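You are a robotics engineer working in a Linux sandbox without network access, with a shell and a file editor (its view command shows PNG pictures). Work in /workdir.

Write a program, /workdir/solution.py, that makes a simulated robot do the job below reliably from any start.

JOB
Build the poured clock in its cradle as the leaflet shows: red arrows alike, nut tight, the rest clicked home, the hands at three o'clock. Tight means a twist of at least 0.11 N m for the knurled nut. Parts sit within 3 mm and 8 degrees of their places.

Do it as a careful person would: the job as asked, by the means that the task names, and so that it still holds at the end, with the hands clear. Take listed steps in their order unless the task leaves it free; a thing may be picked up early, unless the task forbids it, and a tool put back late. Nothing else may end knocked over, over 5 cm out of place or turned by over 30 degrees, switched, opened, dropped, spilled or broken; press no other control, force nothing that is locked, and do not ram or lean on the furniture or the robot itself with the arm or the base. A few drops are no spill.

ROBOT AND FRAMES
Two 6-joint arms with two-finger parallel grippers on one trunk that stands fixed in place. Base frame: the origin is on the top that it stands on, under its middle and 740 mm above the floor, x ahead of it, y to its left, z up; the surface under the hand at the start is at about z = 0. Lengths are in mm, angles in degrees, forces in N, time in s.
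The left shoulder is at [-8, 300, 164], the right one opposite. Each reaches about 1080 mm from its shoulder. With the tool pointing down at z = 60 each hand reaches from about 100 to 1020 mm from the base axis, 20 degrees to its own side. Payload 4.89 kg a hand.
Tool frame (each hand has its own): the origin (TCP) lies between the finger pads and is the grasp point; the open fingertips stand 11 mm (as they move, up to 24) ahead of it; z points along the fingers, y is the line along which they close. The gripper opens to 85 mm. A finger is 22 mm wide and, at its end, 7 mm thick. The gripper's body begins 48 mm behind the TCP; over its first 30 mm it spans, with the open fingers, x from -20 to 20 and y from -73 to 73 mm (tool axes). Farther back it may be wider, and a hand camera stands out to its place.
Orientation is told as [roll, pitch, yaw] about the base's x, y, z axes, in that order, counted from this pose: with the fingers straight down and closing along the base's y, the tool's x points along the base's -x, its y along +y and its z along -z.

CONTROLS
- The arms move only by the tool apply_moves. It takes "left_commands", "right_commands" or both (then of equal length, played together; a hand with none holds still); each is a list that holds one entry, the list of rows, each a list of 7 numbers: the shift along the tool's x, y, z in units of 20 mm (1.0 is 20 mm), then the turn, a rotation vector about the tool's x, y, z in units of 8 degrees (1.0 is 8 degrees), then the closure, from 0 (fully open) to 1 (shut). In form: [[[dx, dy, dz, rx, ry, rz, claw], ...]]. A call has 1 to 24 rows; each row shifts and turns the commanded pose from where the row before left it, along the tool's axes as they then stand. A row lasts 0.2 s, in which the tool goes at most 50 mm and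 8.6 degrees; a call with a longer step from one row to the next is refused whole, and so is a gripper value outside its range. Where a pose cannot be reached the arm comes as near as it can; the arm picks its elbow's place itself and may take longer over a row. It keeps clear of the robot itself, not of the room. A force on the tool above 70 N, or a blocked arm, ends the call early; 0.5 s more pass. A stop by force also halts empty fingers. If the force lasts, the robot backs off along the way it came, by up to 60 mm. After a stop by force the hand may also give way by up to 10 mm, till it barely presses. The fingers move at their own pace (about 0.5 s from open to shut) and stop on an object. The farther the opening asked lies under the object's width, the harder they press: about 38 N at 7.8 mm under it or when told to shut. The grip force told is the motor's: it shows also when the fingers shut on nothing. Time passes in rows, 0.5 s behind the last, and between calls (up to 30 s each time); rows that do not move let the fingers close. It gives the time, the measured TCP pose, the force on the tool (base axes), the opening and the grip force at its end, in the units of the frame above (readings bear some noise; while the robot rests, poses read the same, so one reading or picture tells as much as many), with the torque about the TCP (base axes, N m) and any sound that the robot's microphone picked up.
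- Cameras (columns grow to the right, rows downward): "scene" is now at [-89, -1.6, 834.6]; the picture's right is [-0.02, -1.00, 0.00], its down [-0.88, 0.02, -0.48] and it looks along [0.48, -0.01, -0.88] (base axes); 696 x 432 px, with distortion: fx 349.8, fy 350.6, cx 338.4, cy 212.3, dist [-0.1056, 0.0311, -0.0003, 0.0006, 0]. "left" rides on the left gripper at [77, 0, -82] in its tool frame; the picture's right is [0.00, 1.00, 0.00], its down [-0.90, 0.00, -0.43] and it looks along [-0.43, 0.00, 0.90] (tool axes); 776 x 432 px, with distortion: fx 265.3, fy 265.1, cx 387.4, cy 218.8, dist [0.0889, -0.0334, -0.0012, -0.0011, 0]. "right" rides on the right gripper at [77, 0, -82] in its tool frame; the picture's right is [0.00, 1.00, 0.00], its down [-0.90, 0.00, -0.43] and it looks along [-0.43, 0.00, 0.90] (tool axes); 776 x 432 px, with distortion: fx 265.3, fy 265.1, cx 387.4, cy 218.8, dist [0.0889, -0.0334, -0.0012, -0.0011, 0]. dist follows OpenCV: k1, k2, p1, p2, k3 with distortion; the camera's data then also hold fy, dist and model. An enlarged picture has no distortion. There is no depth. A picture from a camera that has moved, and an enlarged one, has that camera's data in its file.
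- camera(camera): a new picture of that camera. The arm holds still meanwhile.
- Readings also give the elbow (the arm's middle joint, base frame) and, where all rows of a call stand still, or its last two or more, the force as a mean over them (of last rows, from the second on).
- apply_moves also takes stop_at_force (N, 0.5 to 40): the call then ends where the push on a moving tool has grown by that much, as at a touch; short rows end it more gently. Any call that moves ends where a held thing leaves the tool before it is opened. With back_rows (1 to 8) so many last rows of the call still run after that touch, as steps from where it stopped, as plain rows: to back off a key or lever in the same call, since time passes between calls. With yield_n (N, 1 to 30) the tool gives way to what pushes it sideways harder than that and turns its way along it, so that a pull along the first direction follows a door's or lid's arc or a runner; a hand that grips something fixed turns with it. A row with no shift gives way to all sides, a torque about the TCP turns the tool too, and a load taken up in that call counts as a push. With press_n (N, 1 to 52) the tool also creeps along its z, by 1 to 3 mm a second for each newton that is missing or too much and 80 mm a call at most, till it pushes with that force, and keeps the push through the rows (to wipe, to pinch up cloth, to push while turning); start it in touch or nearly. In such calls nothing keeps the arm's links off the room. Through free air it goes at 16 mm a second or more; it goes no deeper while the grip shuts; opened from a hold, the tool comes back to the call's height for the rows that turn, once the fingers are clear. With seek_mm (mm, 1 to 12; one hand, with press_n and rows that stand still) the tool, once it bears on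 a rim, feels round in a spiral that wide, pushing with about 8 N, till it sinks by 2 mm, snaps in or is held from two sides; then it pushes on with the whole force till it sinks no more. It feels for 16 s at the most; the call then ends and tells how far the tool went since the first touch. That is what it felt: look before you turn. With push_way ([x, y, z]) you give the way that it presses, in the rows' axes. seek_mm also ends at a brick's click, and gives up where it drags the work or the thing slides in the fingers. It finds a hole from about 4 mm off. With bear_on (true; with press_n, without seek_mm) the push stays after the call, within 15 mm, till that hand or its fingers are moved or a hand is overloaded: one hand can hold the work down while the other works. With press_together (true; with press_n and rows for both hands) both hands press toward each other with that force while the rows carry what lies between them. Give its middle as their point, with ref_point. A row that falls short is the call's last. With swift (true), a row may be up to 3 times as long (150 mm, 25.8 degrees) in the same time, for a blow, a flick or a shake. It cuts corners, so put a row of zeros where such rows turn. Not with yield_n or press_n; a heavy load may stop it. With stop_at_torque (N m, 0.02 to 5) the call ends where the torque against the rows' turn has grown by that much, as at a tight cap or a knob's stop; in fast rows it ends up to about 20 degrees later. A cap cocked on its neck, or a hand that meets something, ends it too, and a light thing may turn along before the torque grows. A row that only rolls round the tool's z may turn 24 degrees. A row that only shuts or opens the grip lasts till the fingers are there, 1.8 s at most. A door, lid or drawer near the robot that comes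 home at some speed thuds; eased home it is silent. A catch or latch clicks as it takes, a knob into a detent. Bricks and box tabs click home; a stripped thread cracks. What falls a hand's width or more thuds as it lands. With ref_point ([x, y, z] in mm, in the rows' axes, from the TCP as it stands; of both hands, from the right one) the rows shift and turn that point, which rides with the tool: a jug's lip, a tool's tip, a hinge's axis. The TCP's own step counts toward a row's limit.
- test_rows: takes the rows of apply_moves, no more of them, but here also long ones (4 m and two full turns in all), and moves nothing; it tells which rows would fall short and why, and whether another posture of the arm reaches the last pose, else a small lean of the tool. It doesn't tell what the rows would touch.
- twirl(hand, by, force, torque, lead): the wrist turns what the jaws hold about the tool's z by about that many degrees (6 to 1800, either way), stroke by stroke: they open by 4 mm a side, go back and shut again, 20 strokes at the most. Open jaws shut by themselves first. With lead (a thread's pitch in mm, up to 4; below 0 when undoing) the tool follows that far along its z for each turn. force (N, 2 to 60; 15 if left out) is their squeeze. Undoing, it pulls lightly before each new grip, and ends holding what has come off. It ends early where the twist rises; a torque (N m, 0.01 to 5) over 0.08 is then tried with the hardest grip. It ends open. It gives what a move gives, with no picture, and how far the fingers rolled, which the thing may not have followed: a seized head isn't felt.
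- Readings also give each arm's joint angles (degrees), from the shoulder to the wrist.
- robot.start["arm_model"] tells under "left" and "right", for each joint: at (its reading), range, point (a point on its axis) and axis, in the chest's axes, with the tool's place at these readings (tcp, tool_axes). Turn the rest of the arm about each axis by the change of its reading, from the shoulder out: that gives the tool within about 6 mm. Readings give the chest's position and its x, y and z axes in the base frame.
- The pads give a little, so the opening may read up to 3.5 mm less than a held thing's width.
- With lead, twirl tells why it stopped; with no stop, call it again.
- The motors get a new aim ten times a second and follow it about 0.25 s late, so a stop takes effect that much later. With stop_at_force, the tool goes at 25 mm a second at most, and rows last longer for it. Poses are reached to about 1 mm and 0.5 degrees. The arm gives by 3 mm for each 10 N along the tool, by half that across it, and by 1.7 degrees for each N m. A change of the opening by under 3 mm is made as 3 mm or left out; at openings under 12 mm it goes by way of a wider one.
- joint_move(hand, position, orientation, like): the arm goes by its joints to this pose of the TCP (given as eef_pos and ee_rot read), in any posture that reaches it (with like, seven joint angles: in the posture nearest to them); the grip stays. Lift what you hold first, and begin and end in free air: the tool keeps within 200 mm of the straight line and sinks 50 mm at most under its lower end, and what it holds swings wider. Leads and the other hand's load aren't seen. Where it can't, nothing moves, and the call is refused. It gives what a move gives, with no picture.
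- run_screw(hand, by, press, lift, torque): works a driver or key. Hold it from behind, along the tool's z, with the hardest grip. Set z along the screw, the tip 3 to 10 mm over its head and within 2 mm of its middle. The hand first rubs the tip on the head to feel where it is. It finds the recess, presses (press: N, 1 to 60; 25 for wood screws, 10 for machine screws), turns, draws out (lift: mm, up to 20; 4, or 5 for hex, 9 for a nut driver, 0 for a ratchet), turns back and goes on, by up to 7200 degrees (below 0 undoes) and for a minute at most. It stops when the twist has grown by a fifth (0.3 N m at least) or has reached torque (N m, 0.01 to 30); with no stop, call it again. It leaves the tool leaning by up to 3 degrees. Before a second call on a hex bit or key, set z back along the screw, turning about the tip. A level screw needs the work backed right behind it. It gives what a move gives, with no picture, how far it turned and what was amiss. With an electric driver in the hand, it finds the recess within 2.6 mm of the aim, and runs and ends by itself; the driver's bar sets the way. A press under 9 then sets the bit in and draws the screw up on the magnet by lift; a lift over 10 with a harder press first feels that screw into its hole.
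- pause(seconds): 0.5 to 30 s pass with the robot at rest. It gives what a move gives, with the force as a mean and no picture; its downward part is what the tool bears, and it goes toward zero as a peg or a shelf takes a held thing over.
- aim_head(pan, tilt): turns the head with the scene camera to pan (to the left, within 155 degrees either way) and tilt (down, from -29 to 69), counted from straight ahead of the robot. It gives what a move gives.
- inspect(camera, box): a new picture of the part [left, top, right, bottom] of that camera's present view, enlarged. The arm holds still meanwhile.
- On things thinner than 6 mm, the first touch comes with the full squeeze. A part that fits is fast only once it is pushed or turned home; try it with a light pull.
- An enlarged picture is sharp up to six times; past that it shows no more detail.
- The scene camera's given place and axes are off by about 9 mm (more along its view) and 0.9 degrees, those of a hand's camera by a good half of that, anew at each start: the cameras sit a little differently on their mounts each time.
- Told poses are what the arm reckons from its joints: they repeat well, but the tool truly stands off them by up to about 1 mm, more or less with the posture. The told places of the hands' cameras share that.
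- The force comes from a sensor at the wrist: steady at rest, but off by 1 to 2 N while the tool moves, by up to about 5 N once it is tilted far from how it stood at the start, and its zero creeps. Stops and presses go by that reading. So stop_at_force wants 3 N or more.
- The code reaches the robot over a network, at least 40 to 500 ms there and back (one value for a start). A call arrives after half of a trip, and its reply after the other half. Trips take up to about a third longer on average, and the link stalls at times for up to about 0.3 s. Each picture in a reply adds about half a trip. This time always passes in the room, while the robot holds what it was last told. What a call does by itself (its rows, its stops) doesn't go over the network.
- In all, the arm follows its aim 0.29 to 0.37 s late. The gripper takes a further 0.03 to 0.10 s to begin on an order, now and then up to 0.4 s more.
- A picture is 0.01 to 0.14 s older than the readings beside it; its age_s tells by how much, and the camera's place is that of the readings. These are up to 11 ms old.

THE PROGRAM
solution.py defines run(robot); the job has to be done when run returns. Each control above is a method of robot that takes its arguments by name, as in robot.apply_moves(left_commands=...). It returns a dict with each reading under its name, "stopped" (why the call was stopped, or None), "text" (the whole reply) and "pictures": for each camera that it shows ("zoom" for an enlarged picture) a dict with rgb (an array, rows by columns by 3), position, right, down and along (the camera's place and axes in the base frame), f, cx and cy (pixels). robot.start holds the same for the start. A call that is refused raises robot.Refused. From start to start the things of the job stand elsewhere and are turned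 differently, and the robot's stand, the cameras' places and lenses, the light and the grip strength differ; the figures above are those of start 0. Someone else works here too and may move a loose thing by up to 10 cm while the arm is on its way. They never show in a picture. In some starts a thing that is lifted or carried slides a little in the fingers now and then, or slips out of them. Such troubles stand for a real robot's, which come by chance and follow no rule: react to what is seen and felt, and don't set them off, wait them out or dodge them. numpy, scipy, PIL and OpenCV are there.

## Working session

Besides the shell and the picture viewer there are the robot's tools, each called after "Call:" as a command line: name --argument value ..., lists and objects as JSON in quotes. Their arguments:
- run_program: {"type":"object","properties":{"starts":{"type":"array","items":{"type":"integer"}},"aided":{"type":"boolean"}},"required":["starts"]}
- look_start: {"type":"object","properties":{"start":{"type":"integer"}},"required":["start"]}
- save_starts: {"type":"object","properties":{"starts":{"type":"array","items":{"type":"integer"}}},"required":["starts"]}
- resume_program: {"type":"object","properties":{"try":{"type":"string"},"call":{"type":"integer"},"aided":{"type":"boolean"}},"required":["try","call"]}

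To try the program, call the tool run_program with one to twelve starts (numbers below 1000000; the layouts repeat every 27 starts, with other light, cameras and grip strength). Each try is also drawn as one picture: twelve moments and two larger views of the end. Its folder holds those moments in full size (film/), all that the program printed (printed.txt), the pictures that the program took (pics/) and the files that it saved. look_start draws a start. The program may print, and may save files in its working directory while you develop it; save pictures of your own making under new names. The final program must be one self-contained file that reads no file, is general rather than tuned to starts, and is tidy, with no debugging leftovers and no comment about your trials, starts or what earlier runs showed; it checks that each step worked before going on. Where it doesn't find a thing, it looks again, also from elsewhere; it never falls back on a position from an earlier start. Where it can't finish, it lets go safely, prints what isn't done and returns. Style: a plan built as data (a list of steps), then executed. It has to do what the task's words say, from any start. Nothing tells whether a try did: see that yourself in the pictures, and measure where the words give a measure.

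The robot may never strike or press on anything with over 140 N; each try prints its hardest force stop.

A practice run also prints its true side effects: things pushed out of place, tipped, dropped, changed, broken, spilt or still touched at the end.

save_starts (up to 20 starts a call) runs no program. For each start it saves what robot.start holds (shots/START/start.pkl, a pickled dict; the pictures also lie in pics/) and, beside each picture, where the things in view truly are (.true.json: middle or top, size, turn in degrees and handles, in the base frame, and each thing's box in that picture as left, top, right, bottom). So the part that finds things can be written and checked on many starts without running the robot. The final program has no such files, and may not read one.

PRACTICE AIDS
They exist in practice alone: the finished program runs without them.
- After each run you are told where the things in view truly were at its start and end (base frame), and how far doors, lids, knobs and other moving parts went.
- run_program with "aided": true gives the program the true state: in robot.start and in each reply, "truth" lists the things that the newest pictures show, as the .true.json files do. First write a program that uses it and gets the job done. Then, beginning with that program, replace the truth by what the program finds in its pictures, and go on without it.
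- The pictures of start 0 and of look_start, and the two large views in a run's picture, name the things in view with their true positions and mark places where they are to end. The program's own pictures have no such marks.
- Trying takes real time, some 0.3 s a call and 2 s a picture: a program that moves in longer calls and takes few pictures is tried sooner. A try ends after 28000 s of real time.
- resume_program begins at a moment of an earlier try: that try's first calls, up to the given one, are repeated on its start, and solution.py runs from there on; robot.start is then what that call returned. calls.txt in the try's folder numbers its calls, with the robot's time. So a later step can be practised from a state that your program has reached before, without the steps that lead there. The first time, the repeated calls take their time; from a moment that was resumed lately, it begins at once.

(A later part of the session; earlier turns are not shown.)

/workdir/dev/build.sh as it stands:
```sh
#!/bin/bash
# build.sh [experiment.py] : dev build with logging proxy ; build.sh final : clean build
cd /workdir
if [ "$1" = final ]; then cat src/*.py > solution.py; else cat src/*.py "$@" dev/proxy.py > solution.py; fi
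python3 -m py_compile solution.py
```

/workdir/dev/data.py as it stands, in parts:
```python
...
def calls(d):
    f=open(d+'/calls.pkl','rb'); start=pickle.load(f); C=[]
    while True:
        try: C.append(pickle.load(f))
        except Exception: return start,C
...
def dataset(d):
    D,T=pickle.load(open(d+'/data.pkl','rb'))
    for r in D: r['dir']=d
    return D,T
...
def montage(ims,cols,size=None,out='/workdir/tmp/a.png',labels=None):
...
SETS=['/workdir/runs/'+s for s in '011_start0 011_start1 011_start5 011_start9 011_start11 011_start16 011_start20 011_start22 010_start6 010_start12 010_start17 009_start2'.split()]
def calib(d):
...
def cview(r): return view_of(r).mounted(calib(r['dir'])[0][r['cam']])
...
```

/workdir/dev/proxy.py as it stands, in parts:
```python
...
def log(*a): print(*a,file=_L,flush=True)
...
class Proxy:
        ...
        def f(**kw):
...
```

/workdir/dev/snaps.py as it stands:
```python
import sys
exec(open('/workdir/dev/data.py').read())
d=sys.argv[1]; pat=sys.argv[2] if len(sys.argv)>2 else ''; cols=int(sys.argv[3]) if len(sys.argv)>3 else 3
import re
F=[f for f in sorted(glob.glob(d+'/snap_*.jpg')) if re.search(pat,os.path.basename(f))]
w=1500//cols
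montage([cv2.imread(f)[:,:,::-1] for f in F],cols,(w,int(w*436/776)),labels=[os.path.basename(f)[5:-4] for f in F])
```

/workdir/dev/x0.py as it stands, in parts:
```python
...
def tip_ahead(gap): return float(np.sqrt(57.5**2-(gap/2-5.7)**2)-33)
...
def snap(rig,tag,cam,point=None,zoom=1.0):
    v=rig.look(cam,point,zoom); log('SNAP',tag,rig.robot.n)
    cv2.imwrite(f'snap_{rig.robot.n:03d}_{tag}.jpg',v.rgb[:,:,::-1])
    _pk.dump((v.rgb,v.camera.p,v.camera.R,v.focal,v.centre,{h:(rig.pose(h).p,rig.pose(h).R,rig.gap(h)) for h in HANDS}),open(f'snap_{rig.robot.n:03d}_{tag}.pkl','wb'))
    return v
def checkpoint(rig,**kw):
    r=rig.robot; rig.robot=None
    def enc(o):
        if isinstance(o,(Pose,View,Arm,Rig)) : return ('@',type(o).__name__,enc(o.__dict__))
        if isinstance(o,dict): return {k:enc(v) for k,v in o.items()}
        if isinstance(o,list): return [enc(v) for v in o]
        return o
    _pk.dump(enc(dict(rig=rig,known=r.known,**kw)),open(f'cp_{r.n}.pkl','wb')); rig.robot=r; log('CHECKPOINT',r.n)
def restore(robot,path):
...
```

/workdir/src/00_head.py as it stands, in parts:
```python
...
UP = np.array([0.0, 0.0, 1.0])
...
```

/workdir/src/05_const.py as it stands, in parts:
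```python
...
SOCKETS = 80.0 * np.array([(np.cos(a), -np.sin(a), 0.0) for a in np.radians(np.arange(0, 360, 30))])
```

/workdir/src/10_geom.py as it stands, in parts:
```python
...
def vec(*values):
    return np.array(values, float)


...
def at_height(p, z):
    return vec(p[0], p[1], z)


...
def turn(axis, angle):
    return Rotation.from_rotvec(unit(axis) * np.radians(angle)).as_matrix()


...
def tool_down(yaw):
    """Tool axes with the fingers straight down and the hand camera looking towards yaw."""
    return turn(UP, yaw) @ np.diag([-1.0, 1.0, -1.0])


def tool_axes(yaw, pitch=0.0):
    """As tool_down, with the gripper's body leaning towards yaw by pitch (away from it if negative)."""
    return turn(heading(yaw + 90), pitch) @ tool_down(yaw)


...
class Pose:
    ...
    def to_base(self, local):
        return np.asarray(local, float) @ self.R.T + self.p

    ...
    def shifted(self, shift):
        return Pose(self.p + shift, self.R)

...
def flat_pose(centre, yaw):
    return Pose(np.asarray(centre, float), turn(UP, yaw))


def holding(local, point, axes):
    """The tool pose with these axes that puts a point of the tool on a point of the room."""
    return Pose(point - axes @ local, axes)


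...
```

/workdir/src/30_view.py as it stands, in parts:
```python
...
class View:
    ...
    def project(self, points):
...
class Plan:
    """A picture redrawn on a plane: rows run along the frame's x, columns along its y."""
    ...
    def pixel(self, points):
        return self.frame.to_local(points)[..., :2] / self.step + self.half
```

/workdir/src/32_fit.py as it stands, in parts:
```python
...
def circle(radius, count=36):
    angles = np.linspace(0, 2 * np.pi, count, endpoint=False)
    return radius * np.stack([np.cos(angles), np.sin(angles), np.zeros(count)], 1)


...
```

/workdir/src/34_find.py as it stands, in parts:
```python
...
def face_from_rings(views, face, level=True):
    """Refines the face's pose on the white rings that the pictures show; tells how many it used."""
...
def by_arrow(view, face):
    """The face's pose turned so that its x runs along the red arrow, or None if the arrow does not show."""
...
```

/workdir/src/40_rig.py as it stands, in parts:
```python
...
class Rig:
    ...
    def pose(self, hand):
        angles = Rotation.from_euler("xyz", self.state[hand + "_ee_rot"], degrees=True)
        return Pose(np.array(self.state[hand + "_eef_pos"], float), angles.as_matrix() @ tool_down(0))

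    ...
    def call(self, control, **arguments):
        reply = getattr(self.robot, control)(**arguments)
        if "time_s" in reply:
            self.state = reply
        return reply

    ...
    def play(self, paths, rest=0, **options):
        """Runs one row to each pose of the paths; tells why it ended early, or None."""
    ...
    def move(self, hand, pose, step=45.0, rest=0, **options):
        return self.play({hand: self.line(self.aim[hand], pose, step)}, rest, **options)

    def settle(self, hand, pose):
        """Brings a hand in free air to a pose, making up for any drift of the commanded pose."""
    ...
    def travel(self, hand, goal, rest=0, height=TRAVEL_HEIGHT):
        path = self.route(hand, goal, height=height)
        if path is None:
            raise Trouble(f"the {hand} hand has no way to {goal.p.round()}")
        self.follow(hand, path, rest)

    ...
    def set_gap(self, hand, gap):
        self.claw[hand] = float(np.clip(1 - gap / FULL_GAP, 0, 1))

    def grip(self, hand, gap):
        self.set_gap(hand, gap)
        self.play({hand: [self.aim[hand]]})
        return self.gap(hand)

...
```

```bash
cd /workdir; python3 dev/snaps.py runs/015_start0 'washer|nut|twirl' 3; cut -c1-420 runs/015_start0/log.txt | grep -v -e SNAP -e inspe -e test_ -e '^left_' -e '^right_' -e '^chest' -e '^head' -e '^truth'| tail -n +7
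```

```text
102 apply t=133.6  R3 p[360.6 -264.8 93.5] r[0.3 -0.1 -0.2] F[-0.4 0.3 0.4] g36.0/0 
104 apply t=134.9  R2 p[359.9 -264.9 45.3] r[0.3 -0.1 -0.2] F[-0.2 0.2 0.4] g36.0/0 
105 apply t=136.2 {'stop_at_force': 6} R1 p[359.9 -264.9 33.7] r[0.3 -0.1 -0.2] F[-0.3 0.4 0.3] g36.0/0 
106 apply t=137.3  R1 p[359.9 -264.8 33.7] r[0.3 -0.1 -0.2] F[-0.2 0.1 0.7] g24.0/38 
108 apply t=140.8  R13 p[309.1 9.2 129.6] r[0.3 -0.1 -0.2] F[0.0 0.7 0.1] g24.0/38 
110 apply t=143.7 {'stop_at_force': 5} R10 p[309.8 9.2 93.3] r[0.2 -0.1 -0.2] F[-0.5 -0.4 4.0] g24.0/38 
None
112 apply t=145.1  R1 p[310.0 9.8 92.4] r[0.1 -0.1 -0.2] F[-0.6 0.3 3.7] g33.6/0 
114 apply t=149.6  R18 p[351.1 -312.3 85.4] r[0.0 0.2 89.6] F[0.2 0.2 0.1] g33.6/0 
115 apply t=151.1  R3 p[352.1 -312.3 85.6] r[0.0 -0.3 90.1] F[-0.8 0.1 -0.1] g33.6/0 
117 apply t=152.5  R2 p[352.3 -311.5 37.4] r[0.0 -0.3 90.1] F[-0.1 0.2 0.3] g33.6/0 
118 apply t=153.7 {'stop_at_force': 6} R1 p[352.1 -311.5 25.7] r[0.0 -0.3 90.1] F[-0.3 0.3 0.4] g33.6/0 
119 apply t=154.9  R1 p[352.1 -311.4 25.6] r[0.0 -0.3 90.1] F[-0.2 0.4 0.5] g19.9/38 
121 apply t=159.6  R19 p[308.7 9.5 131.2] r[0.1 0.0 0.1] F[0.2 0.6 -0.3] g19.9/38 
123 apply t=162.2 {'stop_at_force': 5} R9 p[308.8 9.7 103.6] r[0.1 0.0 0.1] F[0.1 0.5 1.1] g19.9/38 stopped in row 9 (right hand): the force on the tool changed by as much as was asked; the commanded pose now lies on the row's line, as far along as the tool got
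stopped in row 9 (right hand): the force on the tool changed by as much as was asked; the commanded pose now lies on the row's line, as far along as the tool got
CHECKPOINT 124
125 twirl t=212.3 {'hand': 'right', 'by': 720, 'force': 15, 'torque': 0.16, 'lead': 1.0} R p[308.8 10.1 100.5] r[0.4 -0.7 0.3] F[-0.4 0.3 -0.3] g30.7/0 fingers rolled: 720.0|strokes: 6
254.9, 543.9]
fingers rolled: 720.0
strokes: 6
127 twirl t=262.9 {'hand': 'right', 'by': 720, 'force': 15, 'torque': 0.16, 'lead': 1.0} R p[309.3 9.4 99.3] r[0.5 -1.3 0.3] F[-0.6 0.0 -0.3] g30.0/0 fingers rolled: 720.0|strokes: 6
1, 254.9, 543.9]
fingers rolled: 720.0
strokes: 6
CHECKPOINT 128
```

View /workdir/tmp/a.png

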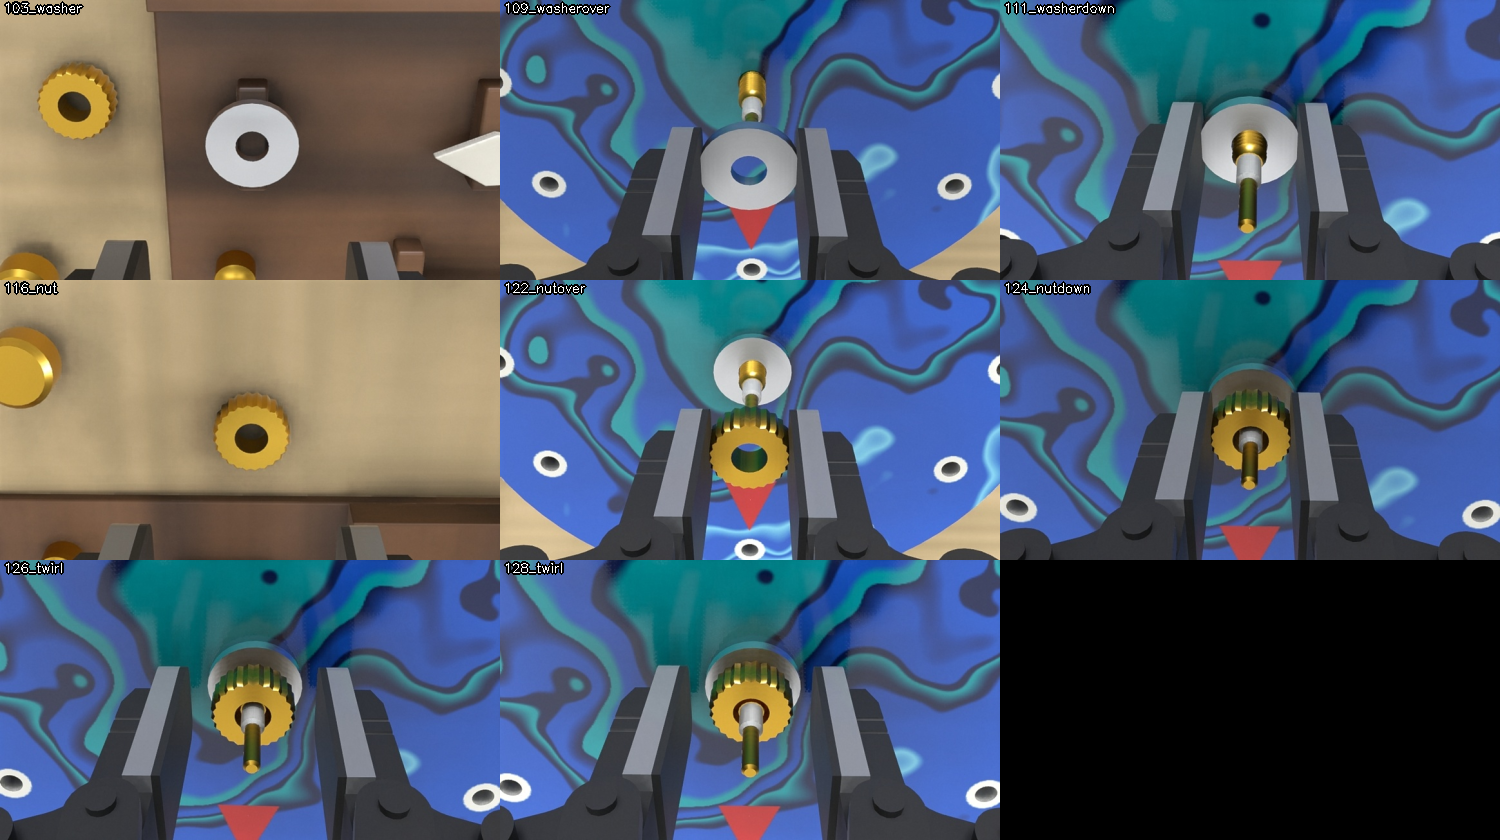

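```bash
cd /workdir
cat > dev/e10.py <<'E'
def run(robot):
    d=restore(robot,'/workdir/runs/015_start0/cp_128.pkl'); rig=d['rig']; cr=d['cr']; c=d['c']; h='right'
    rig.aim[h]=rig.pose(h); rig.set_gap(h,30)
    P=Pose(at_height(c,99.3),tool_down(0)); rig.move(h,P,rest=2)
    o=rig.call('twirl',hand=h,by=1100,force=15,torque=0.16,lead=1.0); snap(rig,'twirl',h,c+UP*80,3)
    rig.aim[h]=rig.pose(h); rig.set_gap(h,30)
    rig.move(h,rig.aim[h].shifted(UP*60))
    P=holding(vec(45,0,170),cr.p+UP*69,tool_down(0)); rig.travel(h,P,rest=2); rig.settle(h,P)
    v=snap(rig,'face',h,cr.p+UP*69,1.3); f=by_arrow(v,face_from_rings([v],flat_pose(cr.p+UP*69,0))[0]); log('FACE',f.p,f.yaw,f.R[:,2])
    checkpoint(rig,cr=cr,c=c,f=f)
    w=vec(408,-332,0); rig.set_gap(h,30)
    G=Pose(w+UP*(tip_ahead(18)+9),tool_down(0))
    rig.travel(h,G.shifted(UP*60),rest=2); rig.settle(h,G.shifted(UP*60)); snap(rig,'large',h,w,4)
    rig.move(h,G.shifted(UP*12)); rig.move(h,G,stop_at_force=6); rig.grip(h,0)
    s=f.to_base(SOCKETS[3])
    N=Pose(s+UP*(tip_ahead(18)+2),tool_down(0))
    rig.travel(h,N.shifted(UP*11),rest=2); rig.settle(h,N.shifted(UP*11)); snap(rig,'largeover',h,s+UP*10,4)
    checkpoint(rig,cr=cr,c=c,f=f)
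    for F in (5,15,30):
        log(rig.move(h,N.shifted(-UP*6),step=2,stop_at_force=F)); snap(rig,'largedown',h,s+UP*10,4)
    rig.grip(h,28); rig.move(h,N.shifted(UP*50),rest=1); snap(rig,'largedone',h,s,4)
    checkpoint(rig,cr=cr,c=c,f=f)
E
dev/build.sh dev/x0.py dev/e10.py
```

```text
(no output)
```

Call:
resume_program --try "runs/015_start0" --call 128 --aided true

```text
start 0: the program ran to its end; ended at 347 s after 26 calls; force stops 0; side effects: none; picture: runs/016_start0/film.png
truly, at the start (base frame, mm): clock movement middle [157.0, 144.0, 28.0], turned -74.0 degrees; poured clock face middle [344.0, 283.0, 65.0], turned -11.0 degrees; dial washer middle [360.0, -265.0, 14.0], turned -90.0 degrees; knurled nut middle [352.0, -312.0, 4.0], turned -61.0 degrees; large hour marker middle [408.0, -332.0, 8.0], turned -133.0 degrees; large hour marker middle [106.0, 6.0, 8.0], turned 92.0 degrees; large hour marker middle [109.0, -186.0, 8.0], turned -10.0 degrees; large hour marker middle [306.0, -119.0, 8.0], turned 106.0 degrees; small hour marker middle [52.0, -119.0, 7.0], turned -35.0 degrees; small hour marker middle [297.0, -48.0, 16.0], turned -110.0 degrees; small hour marker middle [158.0, -154.0, 7.0], turned -91.0 degrees; small hour marker middle [191.0, -95.0, 7.0], turned 126.0 degrees; small hour marker middle [362.0, -397.0, 7.0], turned 146.0 degrees; small hour marker middle [461.0, -187.0, 7.0], turned -142.0 degrees; small hour marker middle [457.0, -31.0, 7.0], turned 172.0 degrees; small hour marker middle [306.0, -367.0, 7.0], turned 0.0 degrees
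truly, at the end (base frame, mm): clock movement middle [310.0, 10.0, 72.0], turned -179.0 degrees; poured clock face middle [310.0, 10.0, 64.0], turned -90.0 degrees; dial washer middle [310.0, 10.0, 70.0], turned -89.0 degrees; knurled nut middle [310.0, 10.0, 76.0], turned -163.0 degrees; large hour marker middle [310.0, -70.0, 72.0], turned -134.0 degrees; large hour marker middle [106.0, 6.0, 8.0], turned 92.0 degrees; large hour marker middle [109.0, -186.0, 8.0], turned -10.0 degrees; large hour marker middle [306.0, -119.0, 8.0], turned 106.0 degrees; small hour marker middle [52.0, -119.0, 7.0], turned -35.0 degrees; small hour marker middle [158.0, -154.0, 7.0], turned -91.0 degrees; small hour marker middle [191.0, -95.0, 7.0], turned 126.0 degrees; small hour marker middle [362.0, -397.0, 7.0], turned 146.0 degrees; small hour marker middle [461.0, -187.0, 7.0], turned -142.0 degrees; small hour marker middle [457.0, -31.0, 7.0], turned 172.0 degrees; small hour marker middle [306.0, -367.0, 7.0], turned 0.0 degrees; short hour hand middle [365.0, -184.0, 15.0], turned -94.0 degrees
real 103 s
```

```bash
cd /workdir; cat > dev/lg.sh <<'E'
#!/bin/bash
# lg.sh DIR [width] : the log without noise
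grep -v -e SNAP -e inspe -e test_ -e '^left_' -e '^right_' -e '^chest' -e '^head' -e '^truth' -e '^stopped in' -e '^None' $1/log.txt | sed -e "s/the force on the tool changed by as much as was asked; the commanded pose now lies on the row's line, as far along as the tool got/TOUCH/" -e "s/stop_at_force/saf/" | cut -c1-${2:-300}
E
chmod +x dev/lg.sh; python3 dev/snaps.py runs/016_start0 '' 3; dev/lg.sh runs/016_start0 500
```

```text
129 apply t=264.4  R3 p[308.7 9.3 99.1] r[0.0 0.3 0.3] F[-0.0 0.2 -0.3] g30.0/0 
130 twirl t=322.4 {'hand': 'right', 'by': 1100, 'force': 15, 'torque': 0.16, 'lead': 1.0} R p[309.4 10.2 96.5] r[0.6 0.2 29.8] F[-0.7 -0.0 -0.2] g30.5/0 fingers rolled: 721.0|strokes: 7|stopped: the twist at the wrist rose to the torque asked for
132 apply t=323.7  R2 p[309.5 10.3 156.8] r[0.6 0.2 29.8] F[-0.3 -0.5 -0.8] g30.5/0 
134 apply t=325.8  R6 p[354.8 10.5 238.9] r[-0.2 0.2 0.0] F[-0.5 0.1 -0.3] g30.5/0 
FACE [309.17449436  10.39216706  69.19802586] 0.31453155029893287 [-2.06937886e-05 -4.24555011e-04  9.99999910e-01]
CHECKPOINT 135
137 apply t=329.5  R13 p[407.1 -332.4 94.0] r[0.0 0.0 0.0] F[0.2 0.1 -0.5] g30.5/0 
138 apply t=330.9  R3 p[408.2 -332.3 94.1] r[0.0 0.0 0.0] F[0.0 0.1 -0.2] g30.5/0 
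140 apply t=332.2  R2 p[408.4 -332.7 45.7] r[0.0 0.0 0.0] F[-0.4 -0.2 -0.1] g30.5/0 
141 apply t=333.6 {'saf': 6} R1 p[407.9 -332.4 33.5] r[0.0 0.0 0.0] F[-0.1 0.1 0.0] g30.5/0 
142 apply t=334.8  R1 p[408.0 -332.3 33.5] r[0.0 0.0 0.0] F[-0.3 0.1 0.1] g17.5/38 
144 apply t=338.2  R13 p[309.8 -69.4 106.5] r[0.0 0.0 0.0] F[-0.0 0.6 -0.5] g17.5/38 
CHECKPOINT 145
146 apply t=340.1 {'saf': 5} R9 p[310.3 -69.7 101.2] r[0.0 0.0 0.0] F[-0.5 -0.5 -0.6] g17.5/38 stopped in row 5 (right hand): TOUCH
148 apply t=342.3 {'saf': 15} R6 p[310.5 -69.6 96.4] r[0.0 0.0 0.0] F[-0.1 0.0 1.2] g17.5/38 stopped in row 6 (right hand): TOUCH
150 apply t=343.8 {'saf': 30} R3 p[310.5 -69.6 96.2] r[0.0 -0.2 0.0] F[-0.8 -2.8 15.9] g17.5/38 
152 apply t=345.6  R1 p[310.4 -69.6 96.4] r[-0.1 -0.2 0.0] F[-0.3 0.1 0.3] g27.6/0 
153 apply t=346.9  R3 p[309.9 -69.7 146.8] r[-0.1 -0.2 0.0] F[0.1 0.1 -1.2] g27.6/0 
CHECKPOINT 154
```

View /workdir/tmp/a.png

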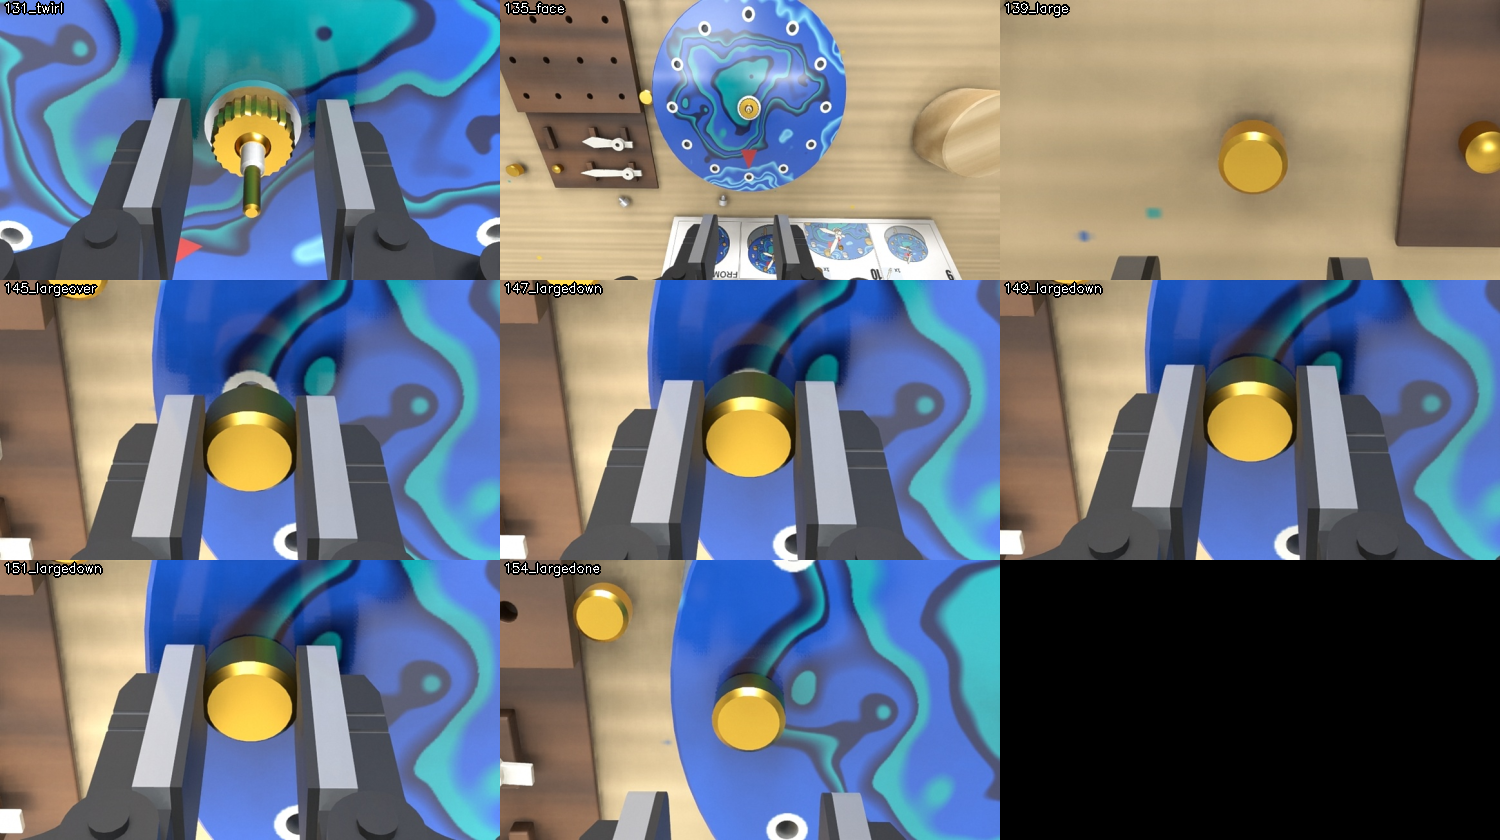

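```bash
cd /workdir; cat > tmp/t.py <<'E'
exec(open('/workdir/dev/data.py').read())
s,C=calls('runs/016_start0')
for c in C:
    if c[0] in (130,148,150):
        print(c[0],{k:v for k,v in c[3].items() if not k.startswith(('left','chest','head','truth','text','pictures')) and 'joint' not in k and 'elbow' not in k})
E
python3 tmp/t.py; ls runs/016_start0; cat runs/016_start0/printed.txt; ls runs/00[45]_start0 | head -40
```

```text
130 {'stopped': 'the twist at the wrist rose to the torque asked for', 'time_s': 322.4, 'right_eef_pos': [309.4, 10.2, 96.5], 'right_ee_rot': [0.6, 0.2, 29.8], 'right_force': [-0.8, 0.2, -0.3], 'right_mean force': [-0.68, -0.02, -0.25], 'right_wrist_torque': [-0.05, -0.12, 0.0], 'right_finger_gap': 30.5, 'right_finger_force': 0.0, 'fingers rolled': 721.0, 'strokes': 7}
148 {'stopped': "stopped in row 6 (right hand): the force on the tool changed by as much as was asked; the commanded pose now lies on the row's line, as far along as the tool got", 'time_s': 342.3, 'right_eef_pos': [310.5, -69.6, 96.4], 'right_ee_rot': [0.0, 0.0, 0.0], 'right_force': [-0.1, 0.0, 1.2], 'right_wrist_torque': [0.0, -0.05, 0.0], 'right_finger_gap': 17.5, 'right_finger_force': 38.1, 'stopped in row 6 (right hand)': "the force on the tool changed by as much as was asked; the commanded pose now lies on the row's line, as far along as the tool got"}
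150 {'stopped': None, 'time_s': 343.8, 'right_eef_pos': [310.5, -69.6, 96.2], 'right_ee_rot': [0.0, -0.2, 0.0], 'right_force': [-0.8, -2.8, 15.9], 'right_wrist_torque': [-0.06, -0.02, -0.02], 'right_finger_gap': 17.5, 'right_finger_force': 38.0}
calls.pkl
calls.txt
cp_135.pkl
cp_145.pkl
cp_154.pkl
film
film.png
log.txt
pics
printed.txt
snap_131_twirl.jpg
snap_131_twirl.pkl
snap_135_face.jpg
snap_135_face.pkl
snap_139_large.jpg
snap_139_large.pkl
snap_145_largeover.jpg
snap_145_largeover.pkl
snap_147_largedown.jpg
snap_147_largedown.pkl
snap_149_largedown.jpg
snap_149_largedown.pkl
snap_151_largedown.jpg
snap_151_largedown.pkl
snap_154_largedone.jpg
snap_154_largedone.pkl
solution.py
real 103 s
runs/004_start0:
calls.txt
film
film.png
pics
printed.txt
solution.py

runs/005_start0:
calls.txt
film
film.png
log.txt
pics
printed.txt
solution.py
v_cradle.pkl
v_cradle2.pkl
v_cradle2_full.pkl
v_cradle_full.pkl
v_face.pkl
v_face2.pkl
v_face2_full.pkl
v_face_full.pkl
v_g_full.pkl
v_g_full2.pkl
v_gx.pkl
v_gy0.25.pkl
v_gy0.5.pkl
v_gy0.7.pkl
v_gy0.85.pkl
v_gy0.pkl
v_gy1.pkl
v_hands.pkl
v_hands2.pkl
v_hands2_full.pkl
v_hands_full.pkl
v_large.pkl
v_large_full.pkl
v_mov.pkl
```

```bash
cd /workdir; cat > dev/e11.py <<'E'
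def run(robot):
    d=restore(robot,'/workdir/runs/016_start0/cp_145.pkl'); rig=d['rig']; cr=d['cr']; c=d['c']; f=d['f']; h='right'
    s=f.to_base(SOCKETS[3])
    N=Pose(s+UP*(tip_ahead(18)+2),tool_down(0))
    rig.move(h,N.shifted(UP*7.5),rest=1)
    for F in (4,8,15,25,35,48):
        rig.play({h:[rig.aim[h]]*4},press_n=F)
    snap(rig,'largedown',h,s+UP*10,4)
    rig.move(h,rig.aim[h].shifted(UP*15),step=2,rest=2)
    rig.move(h,rig.aim[h].shifted(UP*2),step=1,rest=2)
    rig.move(h,rig.aim[h].shifted(UP*2),step=1,rest=2)
    rig.grip(h,28); rig.move(h,N.shifted(UP*50),rest=1); snap(rig,'largedone',h,s,4)
    P=holding(vec(0,0,30),s,tool_axes(-90,45)); rig.travel(h,P,rest=2);snap(rig,'side',h,s,6)
E
dev/build.sh dev/x0.py dev/e11.py
```

```text
(no output)
```

Call:
resume_program --try "runs/016_start0" --call 145 --aided true

```text
start 0: the program ran to its end; ended at 363 s after 17 calls; force stops 0; side effects: clock dial is still touched; picture: runs/017_start0/film.png
truly, at the start (base frame, mm): clock movement middle [157.0, 144.0, 28.0], turned -74.0 degrees; poured clock face middle [344.0, 283.0, 65.0], turned -11.0 degrees; dial washer middle [360.0, -265.0, 14.0], turned -90.0 degrees; knurled nut middle [352.0, -312.0, 4.0], turned -61.0 degrees; large hour marker middle [408.0, -332.0, 8.0], turned -133.0 degrees; large hour marker middle [106.0, 6.0, 8.0], turned 92.0 degrees; large hour marker middle [109.0, -186.0, 8.0], turned -10.0 degrees; large hour marker middle [306.0, -119.0, 8.0], turned 106.0 degrees; small hour marker middle [52.0, -119.0, 7.0], turned -35.0 degrees; small hour marker middle [297.0, -48.0, 16.0], turned -110.0 degrees; small hour marker middle [158.0, -154.0, 7.0], turned -91.0 degrees; small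 hour marker middle [191.0, -95.0, 7.0], turned 126.0 degrees; small hour marker middle [362.0, -397.0, 7.0], turned 146.0 degrees; small hour marker middle [461.0, -187.0, 7.0], turned -142.0 degrees; small hour marker middle [457.0, -31.0, 7.0], turned 172.0 degrees; small hour marker middle [306.0, -367.0, 7.0], turned 0.0 degrees
truly, at the end (base frame, mm): clock movement middle [310.0, 10.0, 72.0], turned -179.0 degrees; poured clock face middle [310.0, 10.0, 65.0], turned -90.0 degrees; dial washer middle [310.0, 10.0, 71.0], turned -90.0 degrees; knurled nut middle [310.0, 10.0, 76.0], turned -163.0 degrees; large hour marker middle [310.0, -70.0, 70.0], turned -134.0 degrees; large hour marker middle [106.0, 6.0, 8.0], turned 92.0 degrees; large hour marker middle [109.0, -186.0, 8.0], turned -10.0 degrees; large hour marker middle [306.0, -119.0, 8.0], turned 106.0 degrees; small hour marker middle [52.0, -119.0, 7.0], turned -35.0 degrees; small hour marker middle [158.0, -154.0, 7.0], turned -91.0 degrees; small hour marker middle [191.0, -95.0, 7.0], turned 126.0 degrees; small hour marker middle [461.0, -187.0, 7.0], turned -142.0 degrees; small hour marker middle [457.0, -31.0, 7.0], turned 172.0 degrees; short hour hand middle [365.0, -184.0, 15.0], turned -94.0 degrees; long minute hand middle [410.0, -190.0, 15.0], turned 180.0 degrees; centre cap middle [406.0, -270.0, 9.0], turned 138.0 degrees
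real 50 s
```

```bash
cd /workdir; d=$(ls -d runs/* | tail -1); python3 dev/snaps.py $d '' 3; dev/lg.sh $d 400
```

```text
146 apply t=339.6  R2 p[310.2 -69.4 103.1] r[0.0 0.0 0.0] F[-0.4 -0.3 -0.4] g17.5/38 
147 apply t=341.1 {'press_n': 4} R4 p[310.2 -69.7 99.0] r[-0.1 0.0 0.0] F[-0.3 -0.6 0.3] g17.5/37 
148 apply t=342.7 {'press_n': 8} R4 p[310.4 -69.6 96.4] r[-0.1 0.0 0.0] F[-1.1 -1.0 6.9] g17.5/38 
149 apply t=344.3 {'press_n': 15} R4 p[310.3 -69.5 96.3] r[0.0 -0.2 0.0] F[-0.9 -1.9 13.3] g17.5/38 
150 apply t=345.9 {'press_n': 25} R4 p[310.1 -69.8 95.3] r[-0.1 0.0 0.0] F[-4.7 -4.0 22.2] g17.5/38 heard: snap
151 apply t=347.4 {'press_n': 35} R4 p[310.5 -70.0 93.2] r[0.1 -0.1 0.1] F[-5.1 -5.7 30.1] g17.5/38 
152 apply t=349.0 {'press_n': 48} R4 p[310.5 -70.0 93.2] r[0.1 -0.1 0.1] F[-6.9 -8.5 45.0] g17.5/37 
154 apply t=352.0  R10 p[310.3 -70.1 93.2] r[0.1 -0.1 0.0] F[1.2 -1.4 5.8] g17.5/38 
155 apply t=353.6  R4 p[310.4 -70.0 93.4] r[0.0 0.0 0.0] F[0.1 0.1 0.8] g17.5/38 
156 apply t=355.1  R4 p[310.2 -69.8 94.0] r[-0.2 0.0 0.0] F[0.1 0.8 -2.2] g17.5/38 
157 apply t=356.3  R1 p[310.2 -70.1 94.9] r[-0.2 0.0 0.0] F[-0.1 0.3 -0.8] g27.6/0 
158 apply t=357.7  R3 p[309.1 -69.0 145.1] r[-0.2 0.0 0.0] F[-0.6 0.1 -0.6] g27.6/0 
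161 apply t=362.9  R21 p[308.9 -90.1 93.3] r[0.1 45.3 -89.8] F[0.8 -0.6 5.2] g27.6/0 
```

```bash
cd /workdir
cat > tmp/t.py <<'E'
exec(open('/workdir/dev/data.py').read())
ims=[];L=[]
from collections import Counter
cnt=Counter()
for d in SETS:
    D,T=dataset(d)
    for r in D:
        if r['tag']=='part':
            t=r['thing']; cnt[t['name']]+=1
            if t['name']=='small hour marker' and cnt[t['name']]%2==0:
                v=cview(r); u=v.project(vec(*t['centre'])).astype(int)
                im=cv2.getRectSubPix(v.rgb,(200,200),(float(u[0]),float(u[1]))); ims.append(im); L.append(f"{d[-2:]} {t['tilt']}")
print(cnt)
montage(ims[:48],10,(155,155),labels=L)
E
python3 tmp/t.py
```

```text
Counter({'small hour marker': 96, 'large hour marker': 48, 'clock movement': 12, 'dial washer': 12, 'knurled nut': 12, 'short hour hand': 7, 'long minute hand': 3, 'centre cap': 3, 'corner cap': 2})
```

View /workdir/tmp/a.png

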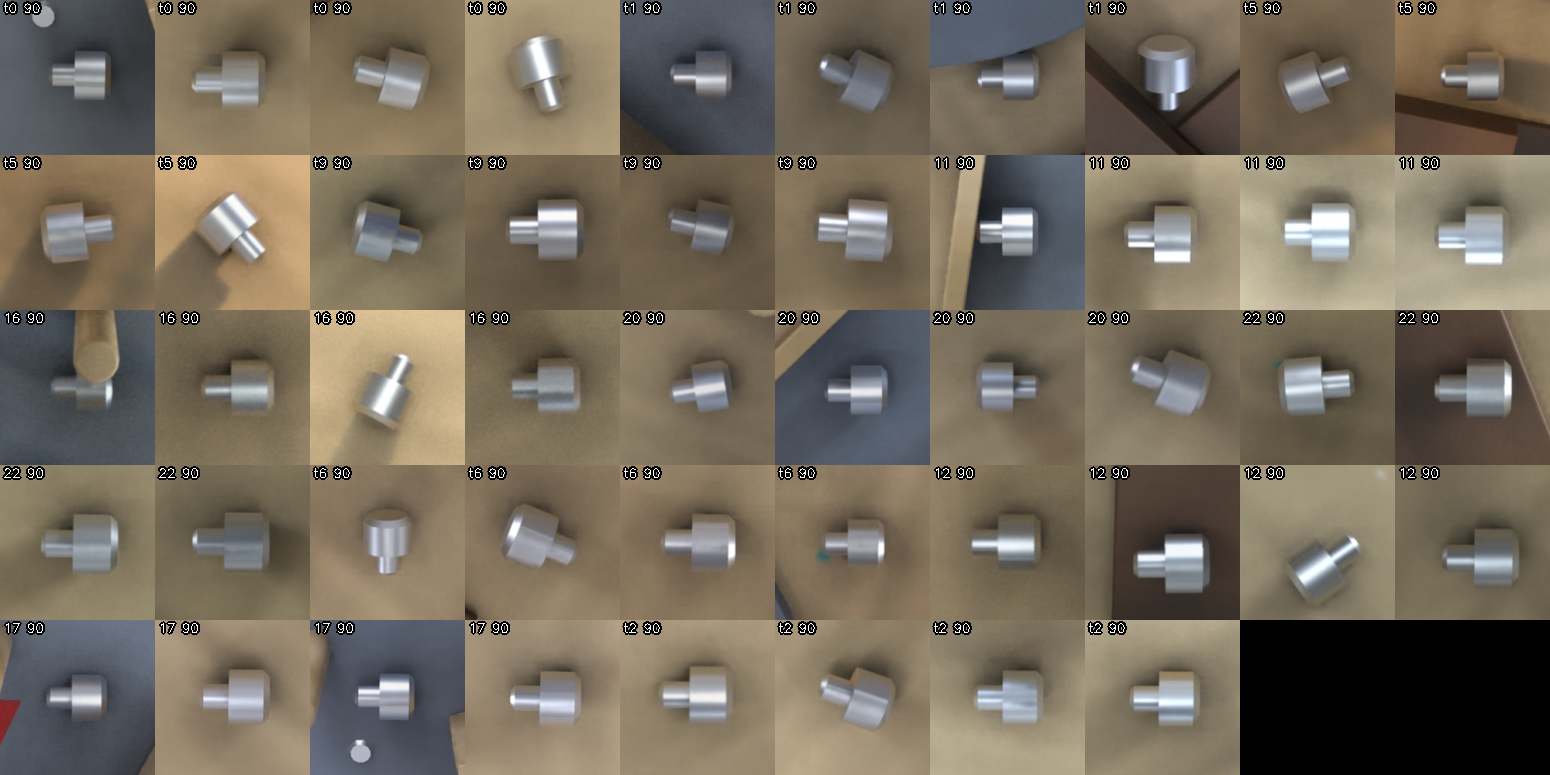

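```bash
cd /workdir; cat > tmp/t.py <<'E'
exec(open('/workdir/dev/data.py').read())
ims=[];L=[]
from collections import Counter
cnt=Counter()
for name,every in (('large hour marker',5),('knurled nut',3),('dial washer',1),('centre cap',1),('corner cap',1)):
  for d in SETS:
    D,T=dataset(d)
    for r in D:
        if r['tag']=='part' and r['thing']['name']==name:
            t=r['thing']; cnt[t['name']]+=1
            if cnt[name]%every==0 or t['tilt']>0:
                v=cview(r); u=v.project(vec(*t['centre'])).astype(int)
                im=cv2.getRectSubPix(v.rgb,(200,200),(float(u[0]),float(u[1]))); ims.append(im); L.append(f"{d[-2:]} {name[:5]} {t['tilt']}")
montage(ims[:40],10,(155,155),labels=L)
E
python3 tmp/t.py
```

```text
(no output)
```

View /workdir/tmp/a.png

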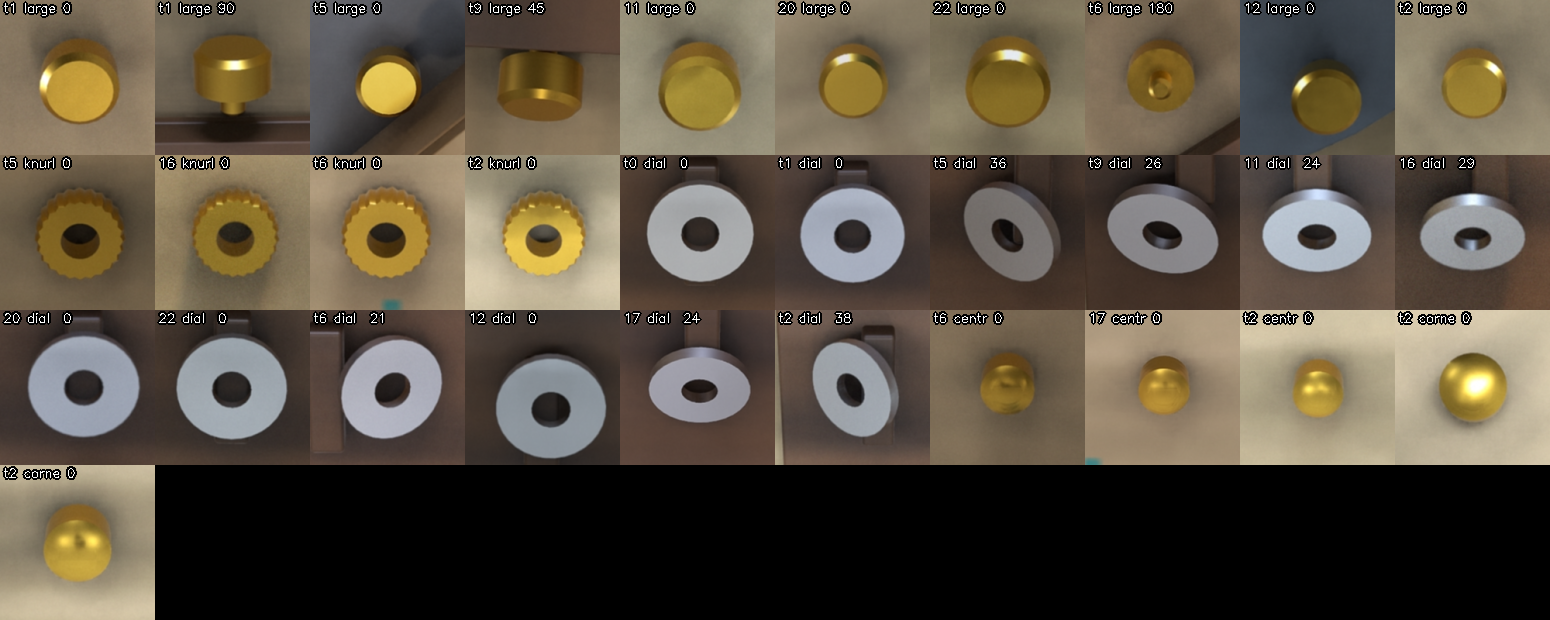

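```bash
cd /workdir; cat > tmp/t.py <<'E'
exec(open('/workdir/dev/data.py').read())
ims=[]
for d in SETS:
    D,T=dataset(d); m,rack=calib(d)
    print(d[-8:],[(t['name'][:6],(vec(*t['centre'])-np.round(rack.p/5)*5*vec(1,1,0)).tolist(),t['yaw'],t['tilt'],t['size'],t['foot_top_z']) for t in T if 'hand' in t['name'] or t['name']=='centre cap'][:3])
d=SETS[1]; D,T=dataset(d); m,rack=calib(d); c=np.round(rack.p/5)*5*vec(1,1,0)
R=[r for r in D if r['tag']=='part' and 'hand' in r['thing']['name']]+[r for r in D if r['tag']=='rack'][:1]
for r in R[-2:]:
    v=cview(r); z=15
    pl=Plan(v,flat_pose(c+vec(118,0,z),180),(62,85),0.22); im=np.clip(pl.rgb*1.3,0,255).astype(np.uint8)
    for k in range(60,181,10):
        for j in range(-80,81,10):
            q=pl.pixel(c+vec(k,j,z)); cv2.circle(im,(int(round(q[1])),int(round(q[0]))),1,(0,255,0),-1)
            if j==-80: cv2.putText(im,str(k),(int(q[1])-8,int(q[0])),0,0.4,(0,255,255),1)
            if k==60: cv2.putText(im,str(j),(int(q[1])-8,int(q[0])),0,0.4,(0,255,255),1)
    ims.append(im)
montage(ims,2)
E
python3 tmp/t.py
```

```text
1_start0 []
1_start1 [('short ', [95.0, 30.0, 15.0], -90.0, 0, [68.0, 16.0, 6.0], [12.0, 19.0])]
1_start5 []
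1_start9 []
_start11 [('short ', [95.0, 30.0, 15.0], -90.0, 0, [68.0, 16.0, 6.0], [12.0, 19.0])]
_start16 [('short ', [95.0, 30.0, 15.0], -90.0, 0, [68.0, 16.0, 6.0], [12.0, 19.0])]
_start20 []
_start22 []
0_start6 [('short ', [95.0, 30.0, 15.0], -90.0, 0, [68.0, 16.0, 6.0], [12.0, 19.0]), ('long m', [145.0, 20.0, 15.0], 180.0, 0, [16.0, 88.0, 6.0], [12.0, 19.0]), ('centre', [183.0, 171.0, 5.0], 172.0, 0, [12.0, 12.0, 10.0], [0.0, 10.0])]
_start12 [('short ', [95.0, 29.0, 15.0], -87.0, 0, [68.0, 16.0, 6.0], [12.0, 19.0])]
_start17 [('short ', [84.0, 23.0, 15.0], -91.0, 0, [68.0, 16.0, 6.0], [12.0, 19.0]), ('long m', [145.0, 20.0, 15.0], 180.0, 0, [16.0, 88.0, 6.0], [12.0, 19.0]), ('centre', [142.0, -133.0, 5.0], -78.0, 0, [12.0, 12.0, 10.0], [0.0, 10.0])]
9_start2 [('short ', [102.0, 23.0, 15.0], -89.0, 0, [68.0, 16.0, 6.0], [12.0, 19.0]), ('long m', [139.0, 18.0, 15.0], -176.0, 0, [16.0, 88.0, 6.0], [12.0, 19.0]), ('centre', [88.0, -114.0, 5.0], -74.0, 0, [12.0, 12.0, 10.0], [0.0, 10.0])]
```

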